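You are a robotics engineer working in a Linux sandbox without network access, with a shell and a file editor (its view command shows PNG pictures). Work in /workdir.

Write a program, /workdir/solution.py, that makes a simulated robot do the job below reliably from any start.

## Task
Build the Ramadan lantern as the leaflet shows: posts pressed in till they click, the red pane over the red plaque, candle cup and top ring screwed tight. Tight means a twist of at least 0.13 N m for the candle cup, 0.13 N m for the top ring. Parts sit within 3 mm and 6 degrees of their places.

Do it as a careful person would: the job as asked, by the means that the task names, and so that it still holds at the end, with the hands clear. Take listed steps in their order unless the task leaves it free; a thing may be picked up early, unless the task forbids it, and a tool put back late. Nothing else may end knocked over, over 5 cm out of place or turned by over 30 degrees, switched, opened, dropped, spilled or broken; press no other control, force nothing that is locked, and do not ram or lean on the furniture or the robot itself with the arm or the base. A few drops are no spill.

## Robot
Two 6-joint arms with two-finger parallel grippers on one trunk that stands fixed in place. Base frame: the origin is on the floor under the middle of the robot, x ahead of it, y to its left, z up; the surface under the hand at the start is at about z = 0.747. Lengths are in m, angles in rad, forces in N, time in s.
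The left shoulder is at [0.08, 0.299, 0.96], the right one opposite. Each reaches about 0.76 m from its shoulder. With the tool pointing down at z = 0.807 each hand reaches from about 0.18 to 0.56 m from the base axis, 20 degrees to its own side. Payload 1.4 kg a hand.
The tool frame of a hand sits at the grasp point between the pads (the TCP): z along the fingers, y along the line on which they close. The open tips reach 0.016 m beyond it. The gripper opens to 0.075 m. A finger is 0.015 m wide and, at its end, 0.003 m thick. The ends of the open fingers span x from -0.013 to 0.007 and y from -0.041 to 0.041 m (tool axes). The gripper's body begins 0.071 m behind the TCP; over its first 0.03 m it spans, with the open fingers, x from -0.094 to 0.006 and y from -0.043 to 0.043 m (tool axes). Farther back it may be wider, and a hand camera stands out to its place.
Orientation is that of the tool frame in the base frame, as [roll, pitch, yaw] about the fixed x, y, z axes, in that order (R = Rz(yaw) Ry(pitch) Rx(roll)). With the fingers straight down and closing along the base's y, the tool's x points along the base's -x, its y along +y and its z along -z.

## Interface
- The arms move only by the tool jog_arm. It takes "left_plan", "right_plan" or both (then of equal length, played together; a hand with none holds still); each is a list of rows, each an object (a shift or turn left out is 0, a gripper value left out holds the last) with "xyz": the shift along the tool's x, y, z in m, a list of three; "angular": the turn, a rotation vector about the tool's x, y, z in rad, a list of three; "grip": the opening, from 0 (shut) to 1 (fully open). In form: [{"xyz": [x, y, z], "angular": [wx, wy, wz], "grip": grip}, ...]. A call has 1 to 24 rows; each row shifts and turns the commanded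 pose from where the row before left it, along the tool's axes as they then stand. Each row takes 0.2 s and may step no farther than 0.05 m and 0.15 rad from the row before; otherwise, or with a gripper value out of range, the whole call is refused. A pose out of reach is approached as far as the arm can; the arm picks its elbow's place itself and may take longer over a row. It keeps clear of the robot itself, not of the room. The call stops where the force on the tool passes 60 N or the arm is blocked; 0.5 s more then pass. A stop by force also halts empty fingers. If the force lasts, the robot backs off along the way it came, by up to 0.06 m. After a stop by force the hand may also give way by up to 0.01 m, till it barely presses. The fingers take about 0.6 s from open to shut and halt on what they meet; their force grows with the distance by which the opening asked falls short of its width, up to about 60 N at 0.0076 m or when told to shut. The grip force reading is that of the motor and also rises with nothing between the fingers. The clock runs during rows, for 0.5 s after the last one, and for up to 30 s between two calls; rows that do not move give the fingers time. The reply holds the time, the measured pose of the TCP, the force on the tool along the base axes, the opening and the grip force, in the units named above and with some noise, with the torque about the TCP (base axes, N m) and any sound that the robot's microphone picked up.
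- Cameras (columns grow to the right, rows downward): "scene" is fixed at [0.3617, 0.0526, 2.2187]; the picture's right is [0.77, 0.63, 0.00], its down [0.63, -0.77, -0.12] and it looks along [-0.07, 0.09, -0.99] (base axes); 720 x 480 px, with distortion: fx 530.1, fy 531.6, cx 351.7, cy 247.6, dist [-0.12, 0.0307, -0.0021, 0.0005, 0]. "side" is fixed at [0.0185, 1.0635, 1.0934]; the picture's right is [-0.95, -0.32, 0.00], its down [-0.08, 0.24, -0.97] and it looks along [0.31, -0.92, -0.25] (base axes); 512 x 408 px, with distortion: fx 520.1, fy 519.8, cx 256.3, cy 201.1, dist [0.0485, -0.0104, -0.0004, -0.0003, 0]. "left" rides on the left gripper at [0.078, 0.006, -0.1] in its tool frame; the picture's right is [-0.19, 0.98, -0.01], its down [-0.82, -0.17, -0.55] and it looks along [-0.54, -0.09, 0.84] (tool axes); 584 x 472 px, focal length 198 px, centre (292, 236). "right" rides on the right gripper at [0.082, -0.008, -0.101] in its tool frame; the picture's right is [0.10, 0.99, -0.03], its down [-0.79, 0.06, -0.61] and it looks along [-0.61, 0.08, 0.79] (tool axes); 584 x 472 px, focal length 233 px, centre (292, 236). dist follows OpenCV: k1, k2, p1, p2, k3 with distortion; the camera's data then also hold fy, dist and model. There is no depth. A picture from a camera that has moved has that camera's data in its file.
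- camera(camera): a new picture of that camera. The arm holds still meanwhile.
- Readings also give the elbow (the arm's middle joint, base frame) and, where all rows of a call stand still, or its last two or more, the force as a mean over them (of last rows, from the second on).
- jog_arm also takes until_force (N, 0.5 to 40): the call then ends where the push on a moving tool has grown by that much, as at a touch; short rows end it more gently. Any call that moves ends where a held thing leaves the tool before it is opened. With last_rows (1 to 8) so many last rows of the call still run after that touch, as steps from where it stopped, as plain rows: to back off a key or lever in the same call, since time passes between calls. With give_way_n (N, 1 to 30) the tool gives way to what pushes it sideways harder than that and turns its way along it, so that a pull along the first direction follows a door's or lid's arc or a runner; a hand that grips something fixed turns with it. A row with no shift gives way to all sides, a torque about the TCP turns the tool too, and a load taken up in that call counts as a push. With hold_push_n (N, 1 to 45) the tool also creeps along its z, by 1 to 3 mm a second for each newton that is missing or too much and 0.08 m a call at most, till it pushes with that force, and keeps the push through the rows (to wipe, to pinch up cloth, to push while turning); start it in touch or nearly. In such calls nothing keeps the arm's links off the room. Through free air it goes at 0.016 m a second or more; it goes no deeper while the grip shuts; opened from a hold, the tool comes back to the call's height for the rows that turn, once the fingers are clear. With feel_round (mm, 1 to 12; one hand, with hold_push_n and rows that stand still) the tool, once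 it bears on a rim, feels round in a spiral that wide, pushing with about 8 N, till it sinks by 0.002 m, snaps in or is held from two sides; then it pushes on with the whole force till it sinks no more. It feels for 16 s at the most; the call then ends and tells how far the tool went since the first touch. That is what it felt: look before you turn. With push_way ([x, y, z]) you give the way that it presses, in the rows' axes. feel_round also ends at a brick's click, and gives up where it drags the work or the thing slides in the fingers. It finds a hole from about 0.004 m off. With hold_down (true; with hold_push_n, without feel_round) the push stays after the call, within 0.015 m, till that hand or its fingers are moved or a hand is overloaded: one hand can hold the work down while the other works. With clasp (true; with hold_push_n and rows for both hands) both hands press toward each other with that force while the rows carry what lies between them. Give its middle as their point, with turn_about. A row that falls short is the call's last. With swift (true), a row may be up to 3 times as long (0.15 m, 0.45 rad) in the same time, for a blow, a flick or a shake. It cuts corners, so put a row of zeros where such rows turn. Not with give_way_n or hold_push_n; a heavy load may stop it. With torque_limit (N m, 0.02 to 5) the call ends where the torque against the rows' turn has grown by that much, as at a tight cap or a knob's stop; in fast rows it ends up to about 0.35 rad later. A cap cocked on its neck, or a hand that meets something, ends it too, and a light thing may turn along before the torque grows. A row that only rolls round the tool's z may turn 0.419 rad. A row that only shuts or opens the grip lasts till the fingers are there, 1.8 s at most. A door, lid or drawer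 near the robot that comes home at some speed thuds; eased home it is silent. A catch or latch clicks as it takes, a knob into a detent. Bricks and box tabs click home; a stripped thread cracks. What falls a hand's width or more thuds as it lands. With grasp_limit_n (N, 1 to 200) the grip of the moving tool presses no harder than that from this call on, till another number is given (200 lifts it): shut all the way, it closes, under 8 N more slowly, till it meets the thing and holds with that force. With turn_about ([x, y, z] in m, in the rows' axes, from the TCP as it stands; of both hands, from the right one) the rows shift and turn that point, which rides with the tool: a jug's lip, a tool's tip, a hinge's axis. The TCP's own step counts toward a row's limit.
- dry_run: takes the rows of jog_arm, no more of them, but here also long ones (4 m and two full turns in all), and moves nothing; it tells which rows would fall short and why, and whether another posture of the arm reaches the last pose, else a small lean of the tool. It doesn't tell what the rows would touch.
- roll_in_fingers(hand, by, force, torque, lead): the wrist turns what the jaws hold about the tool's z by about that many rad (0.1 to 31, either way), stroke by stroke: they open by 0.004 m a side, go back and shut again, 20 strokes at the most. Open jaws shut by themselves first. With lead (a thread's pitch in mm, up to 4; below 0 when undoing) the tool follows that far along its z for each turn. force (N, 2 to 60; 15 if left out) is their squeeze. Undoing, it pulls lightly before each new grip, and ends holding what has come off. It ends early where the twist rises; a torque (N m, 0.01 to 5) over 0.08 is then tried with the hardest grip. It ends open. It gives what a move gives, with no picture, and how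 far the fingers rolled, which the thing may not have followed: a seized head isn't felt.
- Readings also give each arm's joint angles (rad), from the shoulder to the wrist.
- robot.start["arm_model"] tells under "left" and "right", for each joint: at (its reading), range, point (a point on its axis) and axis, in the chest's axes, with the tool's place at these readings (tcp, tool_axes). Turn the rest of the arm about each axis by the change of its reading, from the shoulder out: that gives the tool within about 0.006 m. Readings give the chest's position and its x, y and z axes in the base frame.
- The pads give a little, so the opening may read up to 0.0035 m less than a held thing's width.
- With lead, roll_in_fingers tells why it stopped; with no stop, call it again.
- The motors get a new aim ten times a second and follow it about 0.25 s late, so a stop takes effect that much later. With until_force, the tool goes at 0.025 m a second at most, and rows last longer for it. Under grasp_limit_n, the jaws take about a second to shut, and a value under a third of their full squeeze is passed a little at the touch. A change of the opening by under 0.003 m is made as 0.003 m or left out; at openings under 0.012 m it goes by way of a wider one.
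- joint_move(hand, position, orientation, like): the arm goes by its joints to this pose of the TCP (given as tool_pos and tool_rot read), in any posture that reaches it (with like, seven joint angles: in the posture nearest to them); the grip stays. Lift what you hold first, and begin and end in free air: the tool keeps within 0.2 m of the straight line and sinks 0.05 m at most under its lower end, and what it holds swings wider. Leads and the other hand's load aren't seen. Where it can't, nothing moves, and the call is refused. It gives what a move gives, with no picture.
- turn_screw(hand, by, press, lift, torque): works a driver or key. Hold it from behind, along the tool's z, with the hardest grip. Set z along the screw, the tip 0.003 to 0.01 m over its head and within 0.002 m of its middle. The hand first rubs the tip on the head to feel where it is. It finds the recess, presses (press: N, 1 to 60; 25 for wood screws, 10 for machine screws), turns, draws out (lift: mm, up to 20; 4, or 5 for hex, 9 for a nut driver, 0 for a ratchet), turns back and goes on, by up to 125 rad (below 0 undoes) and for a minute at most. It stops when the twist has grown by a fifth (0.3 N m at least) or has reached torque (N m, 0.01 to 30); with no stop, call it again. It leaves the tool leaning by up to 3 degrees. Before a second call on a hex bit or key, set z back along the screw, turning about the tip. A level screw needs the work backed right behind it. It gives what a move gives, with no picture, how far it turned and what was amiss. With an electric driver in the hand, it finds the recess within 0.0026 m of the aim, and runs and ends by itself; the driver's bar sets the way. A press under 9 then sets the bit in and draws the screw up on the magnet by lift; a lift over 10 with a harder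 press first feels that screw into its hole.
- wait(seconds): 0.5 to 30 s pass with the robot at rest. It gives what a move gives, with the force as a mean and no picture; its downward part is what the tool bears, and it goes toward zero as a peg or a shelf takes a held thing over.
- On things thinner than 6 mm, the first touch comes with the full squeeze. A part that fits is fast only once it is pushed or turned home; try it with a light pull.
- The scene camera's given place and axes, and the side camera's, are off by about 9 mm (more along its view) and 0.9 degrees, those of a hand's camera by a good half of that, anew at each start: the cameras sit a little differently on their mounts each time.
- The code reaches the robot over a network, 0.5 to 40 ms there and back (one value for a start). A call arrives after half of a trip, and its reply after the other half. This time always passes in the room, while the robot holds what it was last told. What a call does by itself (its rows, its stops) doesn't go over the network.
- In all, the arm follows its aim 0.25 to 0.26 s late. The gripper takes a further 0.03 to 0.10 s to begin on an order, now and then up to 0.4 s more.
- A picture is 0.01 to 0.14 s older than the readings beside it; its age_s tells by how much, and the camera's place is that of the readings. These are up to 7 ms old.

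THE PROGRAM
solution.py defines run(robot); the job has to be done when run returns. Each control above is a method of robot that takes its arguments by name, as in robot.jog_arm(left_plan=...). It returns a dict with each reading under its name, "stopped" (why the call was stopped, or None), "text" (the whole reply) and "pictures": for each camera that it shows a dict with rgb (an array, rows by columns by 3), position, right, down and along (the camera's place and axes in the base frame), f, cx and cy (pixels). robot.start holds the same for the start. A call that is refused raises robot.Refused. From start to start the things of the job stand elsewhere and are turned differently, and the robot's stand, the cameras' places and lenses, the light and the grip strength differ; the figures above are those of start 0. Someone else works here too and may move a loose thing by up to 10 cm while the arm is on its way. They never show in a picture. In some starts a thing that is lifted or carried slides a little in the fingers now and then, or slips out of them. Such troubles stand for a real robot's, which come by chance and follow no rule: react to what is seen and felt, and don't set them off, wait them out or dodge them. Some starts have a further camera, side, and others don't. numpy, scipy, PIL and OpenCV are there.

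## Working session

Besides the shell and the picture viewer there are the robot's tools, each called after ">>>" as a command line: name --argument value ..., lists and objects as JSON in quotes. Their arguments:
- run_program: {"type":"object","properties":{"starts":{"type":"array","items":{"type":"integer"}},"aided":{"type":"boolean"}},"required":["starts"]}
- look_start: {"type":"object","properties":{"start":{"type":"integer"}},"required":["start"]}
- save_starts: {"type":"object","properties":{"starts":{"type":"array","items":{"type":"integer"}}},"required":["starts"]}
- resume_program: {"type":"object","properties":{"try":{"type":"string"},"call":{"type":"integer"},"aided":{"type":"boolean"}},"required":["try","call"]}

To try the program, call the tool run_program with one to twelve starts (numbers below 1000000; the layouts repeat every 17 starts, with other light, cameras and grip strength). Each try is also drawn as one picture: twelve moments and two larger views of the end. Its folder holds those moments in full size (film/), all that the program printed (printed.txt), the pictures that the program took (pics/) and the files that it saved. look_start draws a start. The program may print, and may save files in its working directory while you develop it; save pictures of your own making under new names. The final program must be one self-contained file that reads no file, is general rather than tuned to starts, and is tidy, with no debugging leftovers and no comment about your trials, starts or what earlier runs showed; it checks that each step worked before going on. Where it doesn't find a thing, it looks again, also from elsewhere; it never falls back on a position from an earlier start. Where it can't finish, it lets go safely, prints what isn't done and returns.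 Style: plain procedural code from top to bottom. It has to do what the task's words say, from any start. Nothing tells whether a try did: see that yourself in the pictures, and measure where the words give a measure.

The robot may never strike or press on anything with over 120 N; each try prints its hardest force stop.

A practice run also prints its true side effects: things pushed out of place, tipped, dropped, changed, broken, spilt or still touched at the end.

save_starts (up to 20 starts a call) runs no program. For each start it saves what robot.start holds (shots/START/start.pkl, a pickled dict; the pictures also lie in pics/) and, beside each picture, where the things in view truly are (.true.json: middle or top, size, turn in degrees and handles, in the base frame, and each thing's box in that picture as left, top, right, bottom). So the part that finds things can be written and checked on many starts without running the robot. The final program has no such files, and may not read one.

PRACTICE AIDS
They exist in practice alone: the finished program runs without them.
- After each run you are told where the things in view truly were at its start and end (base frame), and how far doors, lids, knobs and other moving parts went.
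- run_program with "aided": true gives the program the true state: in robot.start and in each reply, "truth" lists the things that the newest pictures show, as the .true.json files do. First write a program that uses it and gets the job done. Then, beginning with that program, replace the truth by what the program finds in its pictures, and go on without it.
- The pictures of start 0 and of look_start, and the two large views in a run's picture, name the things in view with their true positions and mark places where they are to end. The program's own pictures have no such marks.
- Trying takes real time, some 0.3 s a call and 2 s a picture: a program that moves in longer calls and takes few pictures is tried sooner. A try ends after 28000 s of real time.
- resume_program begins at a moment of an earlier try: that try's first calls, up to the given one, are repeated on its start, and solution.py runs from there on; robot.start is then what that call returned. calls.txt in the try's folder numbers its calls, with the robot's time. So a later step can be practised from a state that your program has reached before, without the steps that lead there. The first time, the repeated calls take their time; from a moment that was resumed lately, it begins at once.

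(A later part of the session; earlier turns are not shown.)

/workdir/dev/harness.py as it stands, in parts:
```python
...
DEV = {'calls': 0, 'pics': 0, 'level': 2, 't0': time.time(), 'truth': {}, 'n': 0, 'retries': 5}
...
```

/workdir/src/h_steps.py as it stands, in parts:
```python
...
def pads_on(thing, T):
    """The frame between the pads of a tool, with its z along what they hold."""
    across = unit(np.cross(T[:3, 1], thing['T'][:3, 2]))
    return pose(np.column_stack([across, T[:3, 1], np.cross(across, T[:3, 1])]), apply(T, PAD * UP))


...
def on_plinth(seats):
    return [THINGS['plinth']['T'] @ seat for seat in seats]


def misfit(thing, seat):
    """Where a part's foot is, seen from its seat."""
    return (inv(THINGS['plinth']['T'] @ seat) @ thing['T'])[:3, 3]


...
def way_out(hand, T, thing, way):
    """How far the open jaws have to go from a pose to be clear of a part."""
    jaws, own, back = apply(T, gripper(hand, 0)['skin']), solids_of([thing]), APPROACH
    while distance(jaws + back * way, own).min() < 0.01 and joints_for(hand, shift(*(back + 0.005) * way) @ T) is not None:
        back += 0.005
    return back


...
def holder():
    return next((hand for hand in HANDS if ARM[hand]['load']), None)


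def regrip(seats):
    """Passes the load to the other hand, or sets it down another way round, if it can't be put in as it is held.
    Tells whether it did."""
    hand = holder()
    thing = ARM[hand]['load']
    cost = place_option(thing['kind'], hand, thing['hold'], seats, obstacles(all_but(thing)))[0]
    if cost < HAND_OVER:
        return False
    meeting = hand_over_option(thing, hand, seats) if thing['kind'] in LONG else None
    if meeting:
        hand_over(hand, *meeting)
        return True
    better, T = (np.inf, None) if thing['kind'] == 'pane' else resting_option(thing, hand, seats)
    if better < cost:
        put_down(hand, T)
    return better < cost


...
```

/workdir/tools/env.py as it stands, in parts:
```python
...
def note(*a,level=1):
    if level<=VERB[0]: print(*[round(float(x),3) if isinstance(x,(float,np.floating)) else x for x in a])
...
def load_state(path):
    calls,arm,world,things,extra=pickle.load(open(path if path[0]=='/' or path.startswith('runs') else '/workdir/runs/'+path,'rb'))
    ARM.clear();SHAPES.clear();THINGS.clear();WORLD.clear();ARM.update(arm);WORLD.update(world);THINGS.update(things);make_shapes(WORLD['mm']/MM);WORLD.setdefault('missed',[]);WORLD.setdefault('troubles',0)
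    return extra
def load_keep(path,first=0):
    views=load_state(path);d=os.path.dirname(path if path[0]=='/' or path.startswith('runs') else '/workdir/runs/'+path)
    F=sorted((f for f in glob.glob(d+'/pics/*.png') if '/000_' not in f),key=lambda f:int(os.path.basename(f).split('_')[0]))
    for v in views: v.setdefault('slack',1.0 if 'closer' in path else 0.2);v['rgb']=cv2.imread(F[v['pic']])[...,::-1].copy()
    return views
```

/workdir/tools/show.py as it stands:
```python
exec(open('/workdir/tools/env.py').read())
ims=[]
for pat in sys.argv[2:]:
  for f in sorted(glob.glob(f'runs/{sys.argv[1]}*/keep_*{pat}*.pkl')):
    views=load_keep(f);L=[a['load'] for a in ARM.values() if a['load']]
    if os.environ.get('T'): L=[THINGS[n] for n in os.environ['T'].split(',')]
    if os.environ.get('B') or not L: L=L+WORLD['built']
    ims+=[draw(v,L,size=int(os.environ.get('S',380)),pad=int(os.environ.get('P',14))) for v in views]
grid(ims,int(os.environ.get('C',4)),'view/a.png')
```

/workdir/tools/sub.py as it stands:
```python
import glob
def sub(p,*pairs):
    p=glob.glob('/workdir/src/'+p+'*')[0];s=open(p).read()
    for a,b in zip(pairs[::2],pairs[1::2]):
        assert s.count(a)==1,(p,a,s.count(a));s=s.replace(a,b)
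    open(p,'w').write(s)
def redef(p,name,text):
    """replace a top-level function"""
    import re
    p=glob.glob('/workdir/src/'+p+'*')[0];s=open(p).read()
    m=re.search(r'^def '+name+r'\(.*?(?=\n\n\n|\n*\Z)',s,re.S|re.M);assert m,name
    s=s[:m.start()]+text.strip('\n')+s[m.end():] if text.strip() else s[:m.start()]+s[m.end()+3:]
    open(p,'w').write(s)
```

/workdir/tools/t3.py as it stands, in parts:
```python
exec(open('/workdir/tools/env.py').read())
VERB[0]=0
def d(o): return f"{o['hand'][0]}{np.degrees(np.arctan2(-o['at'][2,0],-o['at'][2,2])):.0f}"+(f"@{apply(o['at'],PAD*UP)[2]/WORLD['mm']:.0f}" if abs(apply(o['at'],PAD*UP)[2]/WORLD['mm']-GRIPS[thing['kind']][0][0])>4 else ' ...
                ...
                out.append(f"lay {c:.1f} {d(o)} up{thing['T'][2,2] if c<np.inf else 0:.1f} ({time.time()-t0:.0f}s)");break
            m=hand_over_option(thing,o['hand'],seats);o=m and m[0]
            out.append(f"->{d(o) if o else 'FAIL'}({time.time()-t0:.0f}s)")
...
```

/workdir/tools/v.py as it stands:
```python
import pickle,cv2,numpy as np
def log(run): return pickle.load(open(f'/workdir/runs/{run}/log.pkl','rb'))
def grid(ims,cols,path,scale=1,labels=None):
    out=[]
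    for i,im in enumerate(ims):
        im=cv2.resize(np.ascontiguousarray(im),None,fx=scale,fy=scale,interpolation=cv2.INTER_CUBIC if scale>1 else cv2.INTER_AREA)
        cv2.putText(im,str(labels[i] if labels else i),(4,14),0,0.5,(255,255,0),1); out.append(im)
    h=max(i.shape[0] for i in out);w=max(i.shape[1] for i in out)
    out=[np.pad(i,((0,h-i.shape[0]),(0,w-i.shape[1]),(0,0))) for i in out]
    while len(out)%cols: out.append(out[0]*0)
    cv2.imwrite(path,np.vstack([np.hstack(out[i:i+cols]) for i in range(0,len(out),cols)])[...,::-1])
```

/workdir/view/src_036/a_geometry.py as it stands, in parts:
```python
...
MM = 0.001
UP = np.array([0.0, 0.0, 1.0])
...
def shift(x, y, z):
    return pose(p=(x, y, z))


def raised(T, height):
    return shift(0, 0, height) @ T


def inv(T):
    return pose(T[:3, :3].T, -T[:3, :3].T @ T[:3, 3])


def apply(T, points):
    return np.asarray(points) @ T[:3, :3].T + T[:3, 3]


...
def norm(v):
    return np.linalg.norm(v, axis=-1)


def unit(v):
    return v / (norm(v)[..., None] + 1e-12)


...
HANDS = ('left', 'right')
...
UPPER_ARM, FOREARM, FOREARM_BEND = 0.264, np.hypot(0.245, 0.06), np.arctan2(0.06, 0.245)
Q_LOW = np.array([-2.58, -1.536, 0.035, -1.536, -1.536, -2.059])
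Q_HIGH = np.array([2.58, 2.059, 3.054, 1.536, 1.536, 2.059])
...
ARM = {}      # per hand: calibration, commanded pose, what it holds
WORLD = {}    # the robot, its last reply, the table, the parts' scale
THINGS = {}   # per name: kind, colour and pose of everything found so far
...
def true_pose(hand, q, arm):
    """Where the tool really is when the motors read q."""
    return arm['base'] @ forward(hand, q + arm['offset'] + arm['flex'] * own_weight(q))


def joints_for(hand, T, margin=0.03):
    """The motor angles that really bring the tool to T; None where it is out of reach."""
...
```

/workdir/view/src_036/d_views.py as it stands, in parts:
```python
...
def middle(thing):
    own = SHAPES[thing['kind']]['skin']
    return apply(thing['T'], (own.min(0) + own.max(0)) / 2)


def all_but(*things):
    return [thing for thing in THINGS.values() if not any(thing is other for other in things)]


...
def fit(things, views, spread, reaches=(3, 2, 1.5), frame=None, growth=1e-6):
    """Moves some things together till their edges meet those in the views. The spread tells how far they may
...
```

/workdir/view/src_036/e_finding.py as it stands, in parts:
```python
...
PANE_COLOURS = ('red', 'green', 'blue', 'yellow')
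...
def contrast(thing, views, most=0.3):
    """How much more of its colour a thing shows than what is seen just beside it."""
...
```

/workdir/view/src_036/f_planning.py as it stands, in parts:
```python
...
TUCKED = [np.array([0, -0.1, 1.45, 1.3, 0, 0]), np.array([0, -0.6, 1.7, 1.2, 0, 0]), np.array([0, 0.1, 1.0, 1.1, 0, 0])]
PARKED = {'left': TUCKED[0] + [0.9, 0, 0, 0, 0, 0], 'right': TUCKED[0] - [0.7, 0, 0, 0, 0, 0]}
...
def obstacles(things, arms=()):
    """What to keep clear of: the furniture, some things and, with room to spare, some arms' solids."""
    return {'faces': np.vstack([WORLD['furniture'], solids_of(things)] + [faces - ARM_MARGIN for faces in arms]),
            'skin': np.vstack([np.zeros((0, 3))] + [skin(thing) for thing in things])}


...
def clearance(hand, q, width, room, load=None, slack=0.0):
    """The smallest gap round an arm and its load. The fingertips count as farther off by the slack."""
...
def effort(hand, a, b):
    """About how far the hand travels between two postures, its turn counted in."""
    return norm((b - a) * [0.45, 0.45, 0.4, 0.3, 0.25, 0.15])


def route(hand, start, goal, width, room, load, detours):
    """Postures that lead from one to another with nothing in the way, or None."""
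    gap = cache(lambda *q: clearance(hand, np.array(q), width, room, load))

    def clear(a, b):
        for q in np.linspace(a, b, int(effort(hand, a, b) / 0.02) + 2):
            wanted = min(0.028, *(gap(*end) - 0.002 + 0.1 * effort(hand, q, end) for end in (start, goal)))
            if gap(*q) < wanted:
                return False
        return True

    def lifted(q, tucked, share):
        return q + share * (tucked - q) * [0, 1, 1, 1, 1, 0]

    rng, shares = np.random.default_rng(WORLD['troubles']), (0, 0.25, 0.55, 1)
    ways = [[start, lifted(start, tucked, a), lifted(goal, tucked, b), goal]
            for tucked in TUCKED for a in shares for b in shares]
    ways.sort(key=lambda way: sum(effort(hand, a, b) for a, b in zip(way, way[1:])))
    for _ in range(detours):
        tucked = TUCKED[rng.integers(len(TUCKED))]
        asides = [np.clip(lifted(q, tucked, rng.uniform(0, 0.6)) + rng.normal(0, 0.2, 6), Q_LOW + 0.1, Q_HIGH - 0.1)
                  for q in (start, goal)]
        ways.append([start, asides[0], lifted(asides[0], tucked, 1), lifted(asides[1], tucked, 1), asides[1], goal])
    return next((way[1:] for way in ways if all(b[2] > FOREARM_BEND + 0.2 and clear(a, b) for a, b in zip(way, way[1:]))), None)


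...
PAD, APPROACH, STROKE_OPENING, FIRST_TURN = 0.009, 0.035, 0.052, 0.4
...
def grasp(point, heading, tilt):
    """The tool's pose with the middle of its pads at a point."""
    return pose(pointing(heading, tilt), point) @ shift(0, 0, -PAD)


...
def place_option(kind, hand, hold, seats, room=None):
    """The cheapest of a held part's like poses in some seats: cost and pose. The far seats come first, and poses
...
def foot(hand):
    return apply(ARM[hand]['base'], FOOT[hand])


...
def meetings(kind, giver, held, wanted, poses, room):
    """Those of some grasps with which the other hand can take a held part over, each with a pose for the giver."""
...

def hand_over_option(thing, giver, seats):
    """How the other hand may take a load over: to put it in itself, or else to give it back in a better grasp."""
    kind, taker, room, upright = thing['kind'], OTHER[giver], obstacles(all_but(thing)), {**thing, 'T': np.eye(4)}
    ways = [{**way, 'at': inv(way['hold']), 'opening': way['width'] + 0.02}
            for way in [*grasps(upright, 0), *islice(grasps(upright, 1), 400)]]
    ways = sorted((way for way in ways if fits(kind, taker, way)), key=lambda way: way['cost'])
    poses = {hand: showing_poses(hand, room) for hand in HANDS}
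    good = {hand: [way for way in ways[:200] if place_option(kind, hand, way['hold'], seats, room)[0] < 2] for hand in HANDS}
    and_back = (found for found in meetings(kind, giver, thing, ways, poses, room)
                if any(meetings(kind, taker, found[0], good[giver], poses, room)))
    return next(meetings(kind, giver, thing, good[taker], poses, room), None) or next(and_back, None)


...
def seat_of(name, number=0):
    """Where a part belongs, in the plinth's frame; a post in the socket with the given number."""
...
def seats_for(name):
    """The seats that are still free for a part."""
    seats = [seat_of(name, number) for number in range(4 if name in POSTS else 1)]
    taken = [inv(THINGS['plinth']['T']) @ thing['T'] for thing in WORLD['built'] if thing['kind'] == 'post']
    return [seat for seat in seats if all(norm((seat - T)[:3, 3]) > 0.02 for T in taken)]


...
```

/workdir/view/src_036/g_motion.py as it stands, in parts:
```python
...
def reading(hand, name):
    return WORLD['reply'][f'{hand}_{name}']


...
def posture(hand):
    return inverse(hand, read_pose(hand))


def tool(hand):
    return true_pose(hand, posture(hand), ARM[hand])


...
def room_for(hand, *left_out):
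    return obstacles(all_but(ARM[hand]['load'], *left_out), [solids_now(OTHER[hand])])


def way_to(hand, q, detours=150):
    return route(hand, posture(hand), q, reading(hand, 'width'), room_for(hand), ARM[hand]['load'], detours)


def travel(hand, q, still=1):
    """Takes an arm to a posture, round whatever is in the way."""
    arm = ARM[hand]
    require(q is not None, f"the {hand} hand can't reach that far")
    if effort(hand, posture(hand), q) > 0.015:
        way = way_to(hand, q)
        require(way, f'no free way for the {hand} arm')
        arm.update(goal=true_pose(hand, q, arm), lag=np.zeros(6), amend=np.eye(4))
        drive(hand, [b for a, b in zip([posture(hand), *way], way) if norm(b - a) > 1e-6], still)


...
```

View /workdir/view/a.png

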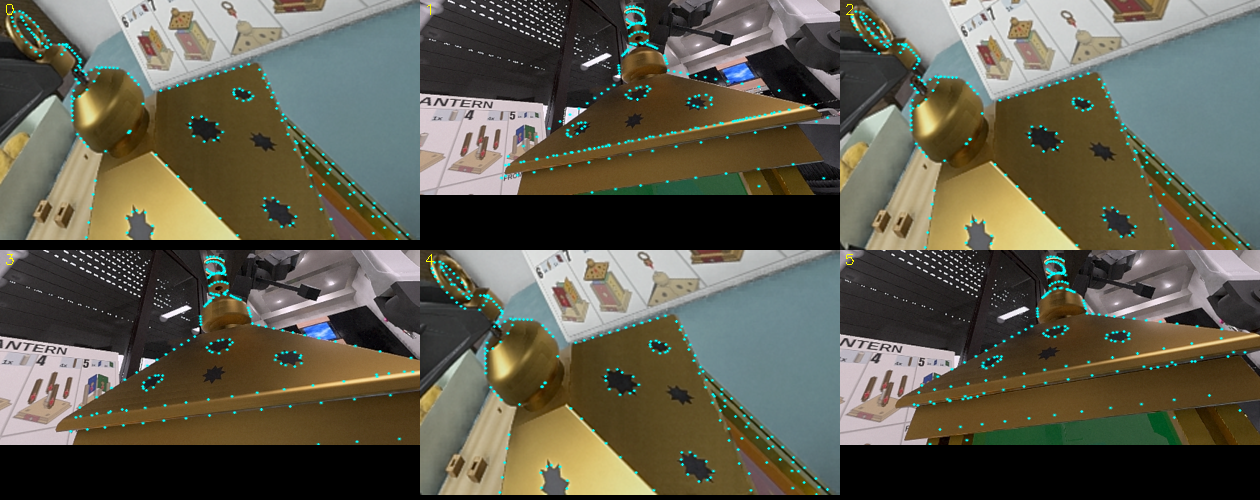

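```bash
cd /workdir && cat > /tmp/u.py <<'EOF'
exec(open('/workdir/tools/env.py').read())
for k in ('0964','0969','0976','0979','0989'):
    views=load_keep(f'036_start53/keep_{k}_measure.pkl');h=holder();t=ARM[h]['load'];T=t['T'];los=unit(middle(t)-views[1]['T'][:3,3]);out=[]
    for d in (-6,-3,0,3,6):
        t['T']=shift(*los*d*MM)@T;s=fit([t],views,(2,1.5,2,1.2,3,10),(3.5,2,1.5),pads_on(t,tool(h)))[0]
        out.append(f"{s:.2f}{(misfit(t,seat_of('ring'))*1000-[0,0,10]).round(1)}")
    print(k,*out)
EOF
python3 /tmp/u.py; for s in 55 57 62; do echo "=== $s"; grep -v "home" runs/036_start$s/log.txt | grep -B7 -A0 "^Trouble" | cut -c1-120; done; grep -A9 "^Trouble: the left hand can" runs/036_start71/log.txt | cut -c1-120
```

```text
0964 0.54[ 5.6  0.8 12.2] 0.55[ 6.4 -0.6 13.4] 0.58[ 6.7 -2.8 14.7] 0.56[ 7.5 -5.8 17.1] 0.45[ 8.1 -6.8 18.2]
0969 0.47[-3.2  9.5 -4.2] 0.55[-3.   4.7 -0.1] 0.55[-2.7  3.7  0.7] 0.50[-2.7  2.4  1.8] 0.46[-2.3 -1.   4.4]
0976 0.49[-1.2  9.5 -6. ] 0.51[-1.3  8.1 -4.9] 0.60[-0.8  6.3 -3.5] 0.64[-0.5  3.2 -0.7] 0.63[-0.4  2.2  0.1]
0979 0.48[0.1 4.2 2.2] 0.54[0.3 3.2 2.7] 0.54[0.8 0.3 5.5] 0.64[ 1.1 -1.7  6.8] 0.66[ 1.2 -1.8  6.9]
0989 0.42[-2.   3.3 -5.4] 0.50[-1.5  0.3 -2.8] 0.52[-1.5 -0.5 -2.1] 0.71[-1.1 -3.6  0.3] 0.64[-1.1 -3.9  0.5]
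=== 55
#539 option 0.211 left 15.0 [ 0.  0. 90.]
#542 pregrasp 0.954 0.3 [1.09 0.22 0.36]
#547 gripped 0.015 F [-0.08  1.11  1.  ] M [-0.03, 0.01, 0.01] w 0.014
#554 == overpost 3: sim 806s real 1482s cpu 146s pics 137
#556    lantern right 2 0.726 [ 2.07  2.93 -0.27] [-0.01  0.14 -0.05]
#556    lantern left 7 0.666 [-2.49 -3.85 -0.44] [-0.12  0.04 -0.34]
#556    held 1 0.826 [ -0.21   0.82 -14.47] [0.17 0.02 0.21]
Trouble: the post 3 has slid in the jaws.
--
#577    press 6 F [-1.8 -0.8 18.5] M [0.03, 0.03, -0.07] w 0.014
#578    press 11 F [-1.  -1.1 24.4] M [-0.01, -0.03, -0.1] w 0.014
#579    press 17 F [-1.8 -0.4 24.3] M [-0.03, -0.12, -0.07] w 0.014
#580    press 24 F [-3.1 -0.9 28.6] M [0.03, -0.23, -0.16] w 0.014
#581    press 32 F [-4.  -0.8 38.7] M [0.02, -0.35, -0.2] w 0.014
#582    press 40 F [-2.4 -1.4 47.1] M [0.03, -0.39, -0.21] w 0.014
#583    press 48 F [-3.2 -0.5 53.1] M [0.06, -0.43, -0.25] w 0.015
Trouble: the post 3 doesn't click.
--
#597    at [-0.62 -0.02  5.99]
#599    tap [ 0.97  0.11 -3.39] F [-2.  -0.7  7. ] M [-0.04, -0.02, -0.08] w 0.015
#601    lantern right 0 0.781 [ 0.11  0.07 -0.05] [ 0.   -0.05  0.04]
#601    lantern left 5 0.691 [-0.35  0.25 -0.41] [-0.05  0.02 -0.  ]
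#601    held 0 0.875 [-0.29 -0.11 -0.41] [ 0.03 -0.07 -0.53]
#601    seen [ 0.86  0.33 -3.33]
#602    down [ 1.61 -0.85  5.67] F [-2.4  0.3 23.2] M [-0.03, -0.01, -0.21] w 0.015
Trouble: the post 3 sticks.
--
#633 == post 3: sim 933s real 1768s cpu 175s pics 162
#645 closer yellow 1.016 [-0.78 -1.1   1.3 ] [-0.19 -0.18 -0.17]
#645 option 3.901 left 40.696 [-29.1   0.   89. ]
#648 pregrasp 1.084 0.3 [ 1.68 -2.81 -0.3 ]
#656 gripped 0.003 F [-5.88  1.82  0.16] M [-0.04, 0.0, 0.02] w 0.002
#658 handover left [28.07 -0.   84.19] [-0.91  0.   -0.42]
#667    held 1 0.911 [ -7.23   2.25 -17.25] [-0.1  -1.27  0.08]
Trouble: the yellow has slid in the jaws.
--
#1176    on stud 0.685 [-0.  -0.   0.8] [ 0. -0. -0.]
#1176    TRUE []
#1188 stroke left 3.142 [0.02, 0.04, 0.03, 0.04, -0.02, 0.09, -0.01, -0.02, 0.06] 0.03 [5.0, 1.1, 12.3]
#1193    lantern left 2 0.72 [-0.09  0.49  0.36] [-0.07  0.1   0.42]
#1193    on stud 0.711 [-0.   -0.    0.31] [ 0.   -0.    0.06]
#1193    TRUE []
#1206    >> {'stopped': 'stopped in row 2 (left hand): the held thing left the tool; the commanded pose is now the measu
Trouble: stopped in row 2 (left hand): the held thing left the tool; the commanded pose is now the measured one.
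=== 57
#338 option 0.247 left 35.0 [ 0.  0. 90.]
#341 pregrasp 1.102 0.3 [ 0.13 -1.57  0.51]
#348 gripped 0.016 F [0.43 1.82 0.58] M [-0.05, -0.01, 0.0] w 0.016
#355 == overpost 2: sim 561s real 1079s cpu 120s pics 85
#357    lantern right 0 0.802 [0.76 0.86 1.67] [-0.17 -0.01  0.21]
#357    lantern left 1 0.735 [-1.34 -1.78 -3.04] [0.01 0.23 0.23]
#357    held 1 0.899 [  1.62   1.26 -23.52] [ 0.05 -0.53  0.92]
Trouble: the post 2 has slid in the jaws.
--
#804    held 0 0.952 [-0.08 -0.21  0.76] [0.16 0.2  0.3 ]
#804    at [-1.22  1.95  3.82]
#807    tap [-4.23 -4.02 -1.38] F [0.5 0.8 4.8] M [-0.03, -0.02, 0.01] w 0.002
#809    lantern right 5 0.69 [-1.48 -0.78 -0.44] [-0.27  0.87 -0.17]
#809    lantern left 0 0.788 [ 0.28  0.61 -0.32] [ 0.27 -0.54  0.1 ]
#809    held 0 0.975 [-0.24 -0.41  0.97] [0.04 0.33 0.4 ]
#809    seen [-4.81 -4.62  0.42]
Trouble: the red doesn't go in.
=== 62
#629    down [ 0.42  0.61 85.52] F [3.1 3.  0.7] M [-0.01, 0.07, 0.01] w 0.003
#630    down [-0.22 -0.   61.11] F [ 1.1  1.5 -0.3] M [0.01, 0.07, 0.01] w 0.003
#631    down [ 0.79 -0.44 28.63] F [2.1 1.2 0.9] M [-0.03, 0.07, 0.0] w 0.003
#632    down [ 0.88 -0.2   1.89] F [-0.4 -0.2  0.7] M [0.04, 0.08, 0.01] w 0.003
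#636    lantern left 0 0.777 [-0.08  0.06  0.09] [0.03 0.03 0.02]
#636    lantern right 0 0.801 [ 0.47 -0.3   0.38] [ 0.   -0.02 -0.14]
#636 seated yellow 0.697 [ 4.46 -1.08  0.13] [-0.14 -1.9  -0.61]
Trouble: the yellow doesn't seem to sit right.
--
#930 pregrasp 1.078 0.3 [-1.49  0.29 -0.66]
#936 gripped 0.023 F [ 0.29 -0.08  0.95] M [-0.04, 0.0, 0.03] w 0.022
#938 putdown [ 0.39 -0.16  0.77] [ 0.33 -0.23 -0.92]
#953 closer ring 1.117 [-4.3  -2.32 -1.65] [ 7.29 20.97  3.19]
#953 option 2.657 right 90.0 [-0.2   1.93  6.  ]
#957 pregrasp 1.007 0.3 [-0.53 -0.77  0.33]
#966 gripped 0.023 F [-0.79 -0.27  0.53] M [-0.05, 0.08, 0.02] w 0.022
Trouble: no free way for the right arm.
#969 == trouble969: sim 1457s real 2642s cpu 288s pics 231
Trouble: no free way for the right arm.
Trouble: the left hand can't reach that far.
#1039 == trouble1039: sim 1499s real 2787s cpu 273s pics 267
#1052    lantern left 8 0.651 [-2.13  3.94 -2.09] [0.61 0.5  1.03]
#1052    lantern left 6 0.668 [1.18 1.41 0.58] [-0.16 -0.47 -0.21]
#1052    lantern left 6 0.67 [ 1.13 -3.49 -0.41] [0.08 0.37 0.47]
#1052 seated ring 0.943 [ 0.78 -0.25  4.52] [   1.02    0.35 -167.65]
#1052 strokes left 3.6 0.25
#1055    lantern left 7 0.665 [-2.19  1.57 -0.94] [-0.12 -0.   -0.69]
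#1059    lantern left 2 0.726 [ 0.19 -1.12 -0.13] [-0.21 -0.08  0.32]
#1059    on stud 0.669 [ 0.   -0.    4.57] [0.01 0.   1.48]
```

```bash
cd /workdir && grep -v "home" runs/036_start62/log.txt | grep -A9 "yellow doesn't seem" | cut -c1-120; grep -v "home" runs/036_start55/log.txt | grep -A22 "^Trouble: stopped" | grep -v "TRUE\|lantern"| cut -c1-170; T=yellow S=300 C=5 P=20 python3 tools/show.py 036_start62 06[34]*_seatedyellow; grep -h "seated" runs/03[56]*/log.txt | grep "red\|green\|blue\|yellow" | sed 's/\[/ /g;s/\]/ /g' | awk '{if ($5*$5+$6*$6>4 || $7*$7>3 || $4<0.75) print}'
```

```text
Trouble: the yellow doesn't seem to sit right.
#636 == trouble636: sim 929s real 1742s cpu 181s pics 147
#645    lantern left 0 0.815 [-1.44  0.93 -0.82] [ 0.39 -0.11 -0.2 ]
#645    lantern left 6 0.685 [ 1.14 -2.89  3.41] [-0.14  0.32  0.42]
#645    lantern left 0 0.805 [-0.51 -3.04 -2.25] [ 0.1  -0.38  0.35]
#645 seated yellow 0.466 [ 0.07 -0.21 -2.05] [-0.13 -0.07  0.01]
#652 closer yellow 0.817 [-0.27 -1.65 -0.95] [-1.48 -0.21  0.48]
#652 option 1.155 left 15.0 [ 0.  0. 87.]
#655 pregrasp 1.047 0.282 [-0.41  0.32 -0.03]
#662 gripped 0.003 F [-1.68  1.17  0.33] M [0.02, -0.05, -0.01] w 0.003
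Trouble: stopped in row 2 (left hand): the held thing left the tool; the commanded pose is now the measured one.
#1206 == trouble1206: sim 1835s real 3351s cpu 320s pics 273
#1216 seated ring 1.006 [-0.65 -0.36  0.24] [-0.    0.51 37.85]
#1216 strokes left 3.6 0.25
#1223    on stud 0.652 [ 0.    0.   -0.15] [ 0.   -0.   -0.57]
#1229 stroke left 3.332 [0.02, 0.07, 0.2, 0.49] 0.005 [-1.5, -2.3, 22.6]
#1234 down by [ 0.    0.   -0.37]
#1234 == ring: sim 1875s real 3405s cpu 325s pics 279
#1237 == end: sim 1879s real 3408s cpu 325s pics 279
#641 seated green 0.962  -3.01  0.08 -0.38   -0.05  1.21 -0.31 
#729 seated green 1.004  -2.54 -0.38 -0.42   -0.23  0.01  0.52 
#774 seated green 0.993  -3.35  0.24  0.18   0.14 1.4  0.68 
#968 seated yellow 1.022  -2.48  0.28  0.44    0.01  1.09 -0.32 
#721 seated blue 1.095   1.93 -1.44  0.55   -0.4   0.13 -0.09 
#957 seated red 0.86  3.94 0.07 0.89   -0.23 -1.29 -0.05 
#643 seated green 0.99  0.96 1.77 0.83    0.65 -0.21  0.15 
#602 seated blue 1.141  -0.02  2.57 -0.63    1.07  0.09 -0.54 
#763 seated green 1.046  -0.46  3.69 -0.56   1.51 0.42 0.73 
#616 seated green 1.124  -2.06 -0.59  1.02   -0.15  0.85 -0.06 
#747 seated red 0.955  2.82 0.24 0.67    0.02 -1.25 -0.78 
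#636 seated yellow 0.697   4.46 -1.08  0.13   -0.14 -1.9  -0.61 
#645 seated yellow 0.466   0.07 -0.21 -2.05   -0.13 -0.07  0.01 
```

View /workdir/view/a.png

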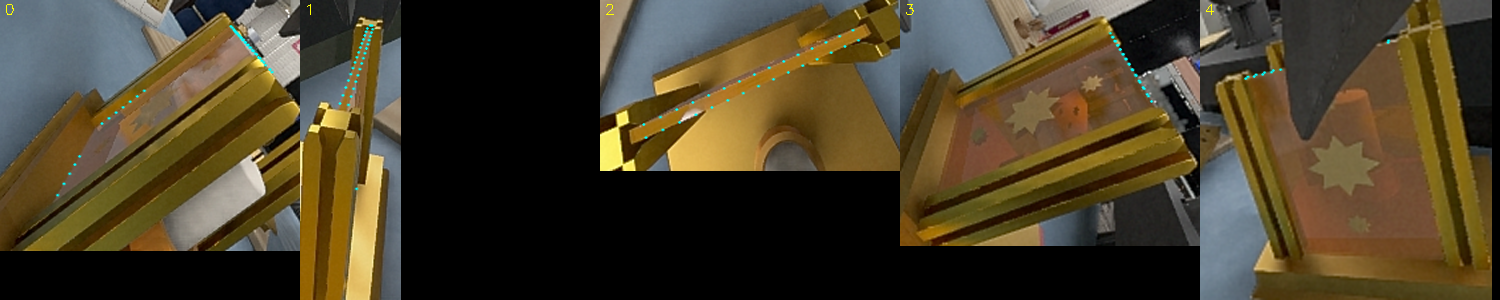

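```bash
cd /workdir && cat > tools/u14.py <<'EOF'
exec(open('/workdir/tools/env.py').read())
P=[];N=[]
for f in sorted(glob.glob('runs/03[56]*/keep_*seated*.pkl')):
    n=f.split('seated')[1][:-4]
    if n not in PANE_COLOURS: continue
    views=load_keep(f);order=WORLD['panes']
    for name,L in ((n,P),)+tuple((m,N) for m in order[order.index(n)+1:][:1]):
        t=THINGS[name];S=THINGS['plinth']['T']@seat_of(name);t['T']=S
        s=fit([t],views,(0.1,0.4,3,0.1,0.1,0.3),(4,3,2,1.5))[0];c=contrast(t,views);L.append((s+max(c,0),s,c,*misfit(t,seat_of(name))*1000,PANE_COLOURS.index(name)))
print(np.array(sorted(P))[:8]);print(np.abs(P).max(0),len(P));print(np.array(sorted(N))[-8:])
EOF
python3 tools/u14.py; cat > /tmp/u.py <<'EOF'
exec(open('/workdir/tools/env.py').read())
for p in ['036_start53/state_trouble956','036_start53/state_trouble103*','036_start58/state_trouble*','036_start62/state_trouble9*']:
  for f in glob.glob('runs/'+p+'*'):
    load_state(f);print(f,holder())
    for h in HANDS: print('  ',h,posture(h),'gap %.1f'%(1000*clearance(h,posture(h),reading(h,'width'),room_for(h),ARM[h]['load'])),bool(way_to(h,PARKED[h])))
    h=holder()
    if h:
        t=ARM[h]['load'];c,T=place_option('ring',h,t['hold'],on_plinth(seats_for('ring')),room_for(h));q=joints_for(h,raised(T@inv(t['hold']),0.03))
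        print('   goal',c,q,'gap %.1f'%(1000*clearance(h,q,reading(h,'width'),room_for(h),t)),bool(way_to(h,q,0)),bool(route(h,PARKED[h],q,reading(h,'width'),room_for(h),t,0)))
EOF
python3 /tmp/u.py
```

```text
[[ 0.7   0.7  -0.24  0.88 -0.57 -0.02  3.  ]
 [ 0.73  0.73 -0.26  0.    0.01 -1.92  3.  ]
 [ 0.8   0.66  0.14  0.21  0.04 -0.36  3.  ]
 [ 0.81  0.63  0.18  0.06 -0.01 -1.86  3.  ]
 [ 0.82  0.74  0.09  0.13  0.03  0.11  0.  ]
 [ 0.83  0.79  0.03 -0.19  0.13 -0.86  3.  ]
 [ 0.84  0.84 -0.2   0.08 -0.02 -1.39  3.  ]
 [ 0.85  0.6   0.25  0.1   0.04 -0.48  3.  ]]
[1.14 0.85 0.3  0.88 0.68 1.92 3.  ] 62
[[ 0.28  0.28  0.    0.02  0.07  1.2   0.  ]
 [ 0.28  0.28  0.    0.02  0.04  0.16  1.  ]
 [ 0.29  0.29  0.    0.07 -0.02 -0.39  2.  ]
 [ 0.3   0.3  -0.03 -0.01 -0.07  0.64  2.  ]
 [ 0.3   0.3  -0.01  0.31  0.02  0.94  0.  ]
 [ 0.32  0.32  0.01 -0.1  -0.09  1.41  0.  ]
 [ 0.45  0.15  0.3  -0.1  -0.01  2.31  3.  ]
 [ 0.48  0.43  0.05 -0.01 -0.08  1.52  1.  ]]
runs/036_start53/state_trouble956.pkl left
   left [-0.23  0.92  0.93  1.27 -0.28 -1.84] gap 40.0 True
   right [-0.69 -0.1   1.45  1.3  -0.01  0.01] gap 40.0 True
   goal 1.551691339994054 [-0.74  0.07  2.64 -1.1  -0.25  0.  ] gap 19.3 False False
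runs/036_start53/state_trouble1033.pkl None
   left [ 0.9  -0.1   1.44  1.3   0.   -0.  ] gap 40.0 True
   right [ 0.06 -0.    2.4   0.35  0.65 -1.33] gap 30.7 True
runs/036_start58/state_trouble857.pkl None
   left [-1.05 -0.16  2.68 -0.98  0.94  0.09] gap 19.2 True
   right [-0.7  -0.11  1.46  1.29  0.   -0.01] gap 40.0 True
runs/036_start62/state_trouble969.pkl right
   left [ 0.89 -0.07  1.41  1.31  0.01 -0.01] gap 40.0 True
   right [0.31 0.96 0.93 1.51 0.11 0.31] gap 37.8 True
   goal 1.6948213946238733 [ 0.87 -0.12  2.72 -1.02  0.26 -0.04] gap 17.3 False False
runs/036_start62/state_trouble970.pkl right
   left [ 0.89 -0.07  1.42  1.31  0.01 -0.01] gap 40.0 True
   right [0.31 0.96 0.93 1.51 0.11 0.31] gap 37.8 True
   goal 1.6948213946238733 [ 0.87 -0.12  2.72 -1.02  0.26 -0.04] gap 17.3 False False
```

```bash
cd /workdir && cat > /tmp/e.py <<'EOF'
import sys;sys.path.insert(0,'/workdir/tools')
from sub import *
redef('f_','effort','''def effort(a, b):
    """About how far a hand travels between two postures, its turn counted in."""
    return norm((b - a) * [0.45, 0.45, 0.4, 0.3, 0.25, 0.15])


def escapes(hand, q):
    """A posture itself, and those with the tool drawn up from it, or back."""
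    T, found = true_pose(hand, q, ARM[hand]), [q]
    for way in (UP, -T[:3, 2]):
        reached = (joints_for(hand, shift(*far * way) @ T) for far in (0.12, 0.08, 0.04))
        found += [escape for escape in reached if escape is not None][:1]
    return found
''')
redef('f_','route','''def route(hand, start, goal, width, room, load, detours):
    """Postures that lead from one to another with nothing in the way, or None."""
    gap = cache(lambda *q: clearance(hand, np.array(q), width, room, load))

    def clear(a, b):
        for q in np.linspace(a, b, int(effort(a, b) / 0.02) + 2):
            if gap(*q) < min(0.028, *(gap(*end) - 0.002 + 0.1 * effort(q, end) for end in (start, goal))):
                return False
        return b[2] > FOREARM_BEND + 0.2

    def lifted(q, tucked, share):
        return q + share * (tucked - q) * [0, 1, 1, 1, 1, 0]

    rng, shares = np.random.default_rng(WORLD['troubles']), (0, 0.25, 0.55, 1)
    ways = [[start, first, lifted(first, tucked, a), lifted(last, tucked, b), last, goal]
            for first, last, tucked, a, b in product(escapes(hand, start), escapes(hand, goal), TUCKED, shares, shares)]
    ways.sort(key=lambda way: effort(np.array(way[:-1]), way[1:]).sum())
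    for _ in range(detours):
        tucked = TUCKED[rng.integers(len(TUCKED))]
        asides = [lifted(q, tucked, rng.uniform(0, 0.6)) + rng.normal(0, 0.2, 6) for q in (start, goal)]
        first, last = np.clip(asides, Q_LOW + 0.1, Q_HIGH - 0.1)
        ways.append([start, first, lifted(first, tucked, 1), lifted(last, tucked, 1), last, goal])
    return next((way[1:] for way in ways if all(map(clear, way, way[1:]))), None)
''')
sub('g_','effort(hand, posture(hand), q)','effort(posture(hand), q)')
sub('f_','''    and_back = (found for found in meetings(kind, giver, thing, ways, poses, room)
                if any(meetings(kind, taker, found[0], good[giver], poses, room)))
    return next(meetings(kind, giver, thing, good[taker], poses, room), None) or next(and_back, None)
''','''    for found in meetings(kind, giver, thing, good[taker], poses, room):
        return found
    best = (-1 if forced else 0, None)
    for found in meetings(kind, giver, thing, ways, poses, room):
        returns = len(list(islice(meetings(kind, taker, found[0], good[giver], poses, room), 5)))
        best = max(best, (returns, found), key=lambda pair: pair[0])
        if returns == min(5, len(good[giver])):
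            break
    note('   returns', best[0])  # DEV
    return best[1]
''','''def hand_over_option(thing, giver, seats):
    """How the other hand may take a load over: to put it in itself, or else to give it back in a better grasp."""''','''def hand_over_option(thing, giver, seats, forced):
    """How the other hand may take a load over: to put it in itself, or else to give it back in one of several better
    grasps, or else, if forced, in any way."""''')
sub('h_','hand_over_option(thing, hand, seats) if','hand_over_option(thing, hand, seats, cost == np.inf) if')
EOF
python3 /tmp/e.py; sed -i "s/hand_over_option(thing,o\['hand'\],seats)/hand_over_option(thing,o['hand'],seats,True)/; s/^VERB\[0\]=0/VERB[0]=int(os.environ.get('V',0))/" tools/t3.py; python3 /tmp/u.py; cat > /tmp/v.py <<'EOF'
exec(open('/workdir/tools/env.py').read())
load_state('036_start60/state_trouble573.pkl')
t=THINGS['yellow'];giver=holder();seats=on_plinth(seats_for('yellow'))
at=grasp(np.array([0,0,100])*WORLD['mm'],np.pi,np.pi/4);print(at[:3,2]);T=t['T']@at;way=-T[:3,2];q=joints_for('left',shift(*way_out('left',T,t,way)*way)@T,0.01)
t0=time.time();print(q,clearance('left',q,0.023,room_for('left')),way_to('left',q),time.time()-t0)
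for k in range(4):
    t0=time.time();o,T=hand_over_option(t,giver,seats,True);print(o['hand'],apply(o['at'],PAD*UP)*1000,o['at'][:3,2],time.time()-t0)
    t.update(hold=o['hold'],width=o['width']);giver=o['hand']
    if place_option('pane',giver,t['hold'],seats,obstacles(all_but(t)))[0]<3: break
EOF
mv /tmp/v.py /tmp/w.py; python3 /tmp/w.py & V=1 python3 tools/t3.py 3 4 9 | grep -v "^spot"; wait
```

```text
runs/036_start53/state_trouble956.pkl left
   left [-0.23  0.92  0.93  1.27 -0.28 -1.84] gap 40.0 True
   right [-0.69 -0.1   1.45  1.3  -0.01  0.01] gap 40.0 True
   goal 1.551691339994054 [-0.74  0.07  2.64 -1.1  -0.25  0.  ] gap 19.3 False False
runs/036_start53/state_trouble1033.pkl None
   left [ 0.9  -0.1   1.44  1.3   0.   -0.  ] gap 40.0 True
   right [ 0.06 -0.    2.4   0.35  0.65 -1.33] gap 30.7 True
runs/036_start58/state_trouble857.pkl None
   left [-1.05 -0.16  2.68 -0.98  0.94  0.09] gap 19.2 True
   right [-0.7  -0.11  1.46  1.29  0.   -0.01] gap 40.0 True
runs/036_start62/state_trouble969.pkl right
   left [ 0.89 -0.07  1.41  1.31  0.01 -0.01] gap 40.0 True
   right [0.31 0.96 0.93 1.51 0.11 0.31] gap 37.8 True
   goal 1.6948213946238733 [ 0.87 -0.12  2.72 -1.02  0.26 -0.04] gap 17.3 False False
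runs/036_start62/state_trouble970.pkl right
   left [ 0.89 -0.07  1.42  1.31  0.01 -0.01] gap 40.0 True
   right [0.31 0.96 0.93 1.51 0.11 0.31] gap 37.8 True
   goal 1.6948213946238733 [ 0.87 -0.12  2.72 -1.02  0.26 -0.04] gap 17.3 False False
[-0.71  0.   -0.71]
[-0.93 -0.09  2.59 -0.62  0.57  0.99] 0.011110731614787123 [array([-0.05, -0.07,  1.53,  0.92, -0.54,  1.2 ]), array([-0.05, -0.6 ,  1.7 ,  1.2 ,  0.  ,  1.2 ]), array([-0.93, -0.6 ,  1.7 ,  1.2 ,  0.  ,  1.05]), array([-0.93, -0.43,  2.59, -0.39,  0.57,  1.05]), array([-0.93, -0.09,  2.59, -0.62,  0.57,  0.99])] 8.264961242675781
   returns 0
left [ 3.17  0.   87.27] [-0.92 -0.   -0.38] 2.945356607437134
   returns 5
right [-26.32   0.    88.79] [ 0.96 -0.   -0.29] 4.383659839630127
left [ 0.   0.  86.8] [-0.45  0.   -0.89] 2.7841174602508545
   returns 5
3 22 cupstroke 3.6 [9s move 85 r [352, 739]] gr 2.4l45@100 bl 2.1l45@100 ye 1.5l35@100 re 4.0l67 gap31.8 y-0.01 ->r68(4s) ->l35(2s) ri 2.9l82 stroke 3.6
   returns 5
   returns 5
4 23 cupstroke 3.6 [8s move 104 r [348, 784]] ca 4.7l63 gap2.1 y-0.00 ye 3.1l45@100 gap21.6 y0.00 gr 3.9l67 gap18.2 y0.00 ->r86@62(2s) ->l15(1s) bl 3.6l60 gap17.8 y0.00 ->r68@62(2s) ->l35(1s) re 2.6l45@100 ri 3.2l-60 gap4.0 y-0.07 stroke 3.2
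   returns 5
   returns 5
9 27 cupstroke 3.6 [8s move 77 r [338, 768]] ca 0.9l45 ye 4.8l50 gap9.3 y-0.00 ->r-73(6s) ->l27(2s) gr 2.1l45@100 bl 5.1l68s11 gap12.1 y-0.00 ->r68(4s) ->l35(2s) re 1.6l35@100 ri 2.7l82 stroke 3.0
```

```bash
cd /workdir && cat > /tmp/w.py <<'EOF'
exec(open('/workdir/tools/env.py').read())
print(Q_LOW,Q_HIGH)
for f in ['036_start53/state_trouble956.pkl','036_start62/state_trouble969.pkl']:
    load_state(f);h=holder();t=ARM[h]['load'];c,T=place_option('ring',h,t['hold'],on_plinth(seats_for('ring')),room_for(h));q=joints_for(h,raised(T@inv(t['hold']),0.03))
    room=room_for(h);empty=obstacles([]);print(norm((T[:3,3]-foot(h))[:2]))
    for e in escapes(h,q)[1:]+[q+(k-q)*[0,1,1,1,1,0] for k in TUCKED]:
        print(e,round(effort(q,e),2),[(round(1000*clearance(h,x,0.021,room,t)),round(1000*clearance(h,x,0.021,empty,t))) for x in np.linspace(q,e,8)])
EOF
python3 /tmp/w.py
```

```text
[-2.58 -1.54  0.04 -1.54 -1.54 -2.06] [2.58 2.06 3.05 1.54 1.54 2.06]
0.4439676389051129
[-0.74 -0.26  2.34 -0.48 -0.26  0.  ] 0.26 [(19, 34), (24, 40), (26, 40), (22, 40), (19, 40), (24, 40), (40, 40), (40, 40)]
[-0.65 -0.27  2.92 -1.05 -0.35  0.  ] 0.19 [(19, 34), (21, 36), (22, 36), (23, 27), (15, 15), (4, 4), (-8, -8), (-17, -17)]
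[-0.74 -0.1   1.45  1.3   0.    0.  ] 0.87 [(19, 34), (17, 40), (22, 40), (28, 40), (40, 40), (40, 40), (40, 40), (40, 40)]
[-0.74 -0.6   1.7   1.2   0.    0.  ] 0.84 [(19, 34), (24, 40), (23, 40), (40, 40), (40, 40), (40, 40), (40, 40), (31, 31)]
[-0.74  0.1   1.    1.1   0.    0.  ] 0.93 [(19, 34), (24, 40), (15, 40), (40, 40), (40, 40), (40, 40), (40, 40), (40, 40)]
0.4115695915795787
[ 0.87 -0.4   2.36 -0.39  0.27 -0.04] 0.27 [(17, 20), (21, 21), (21, 21), (18, 33), (22, 40), (32, 40), (40, 40), (40, 40)]
[ 0.63 -0.91  3.02 -0.54  0.51 -0.04] 0.42 [(17, 20), (2, 2), (3, 3), (1, 1), (-3, -3), (-19, -19), (-34, -34), (-46, -46)]
[ 0.87 -0.1   1.45  1.3   0.   -0.04] 0.86 [(17, 20), (17, 40), (21, 40), (27, 40), (37, 40), (40, 40), (40, 40), (40, 40)]
[ 0.87 -0.6   1.7   1.2   0.   -0.04] 0.81 [(17, 20), (27, 27), (24, 40), (40, 40), (40, 40), (40, 40), (38, 38), (30, 30)]
[ 0.87  0.1   1.    1.1   0.   -0.04] 0.94 [(17, 20), (19, 40), (21, 40), (40, 40), (40, 40), (40, 40), (40, 40), (40, 40)]
```

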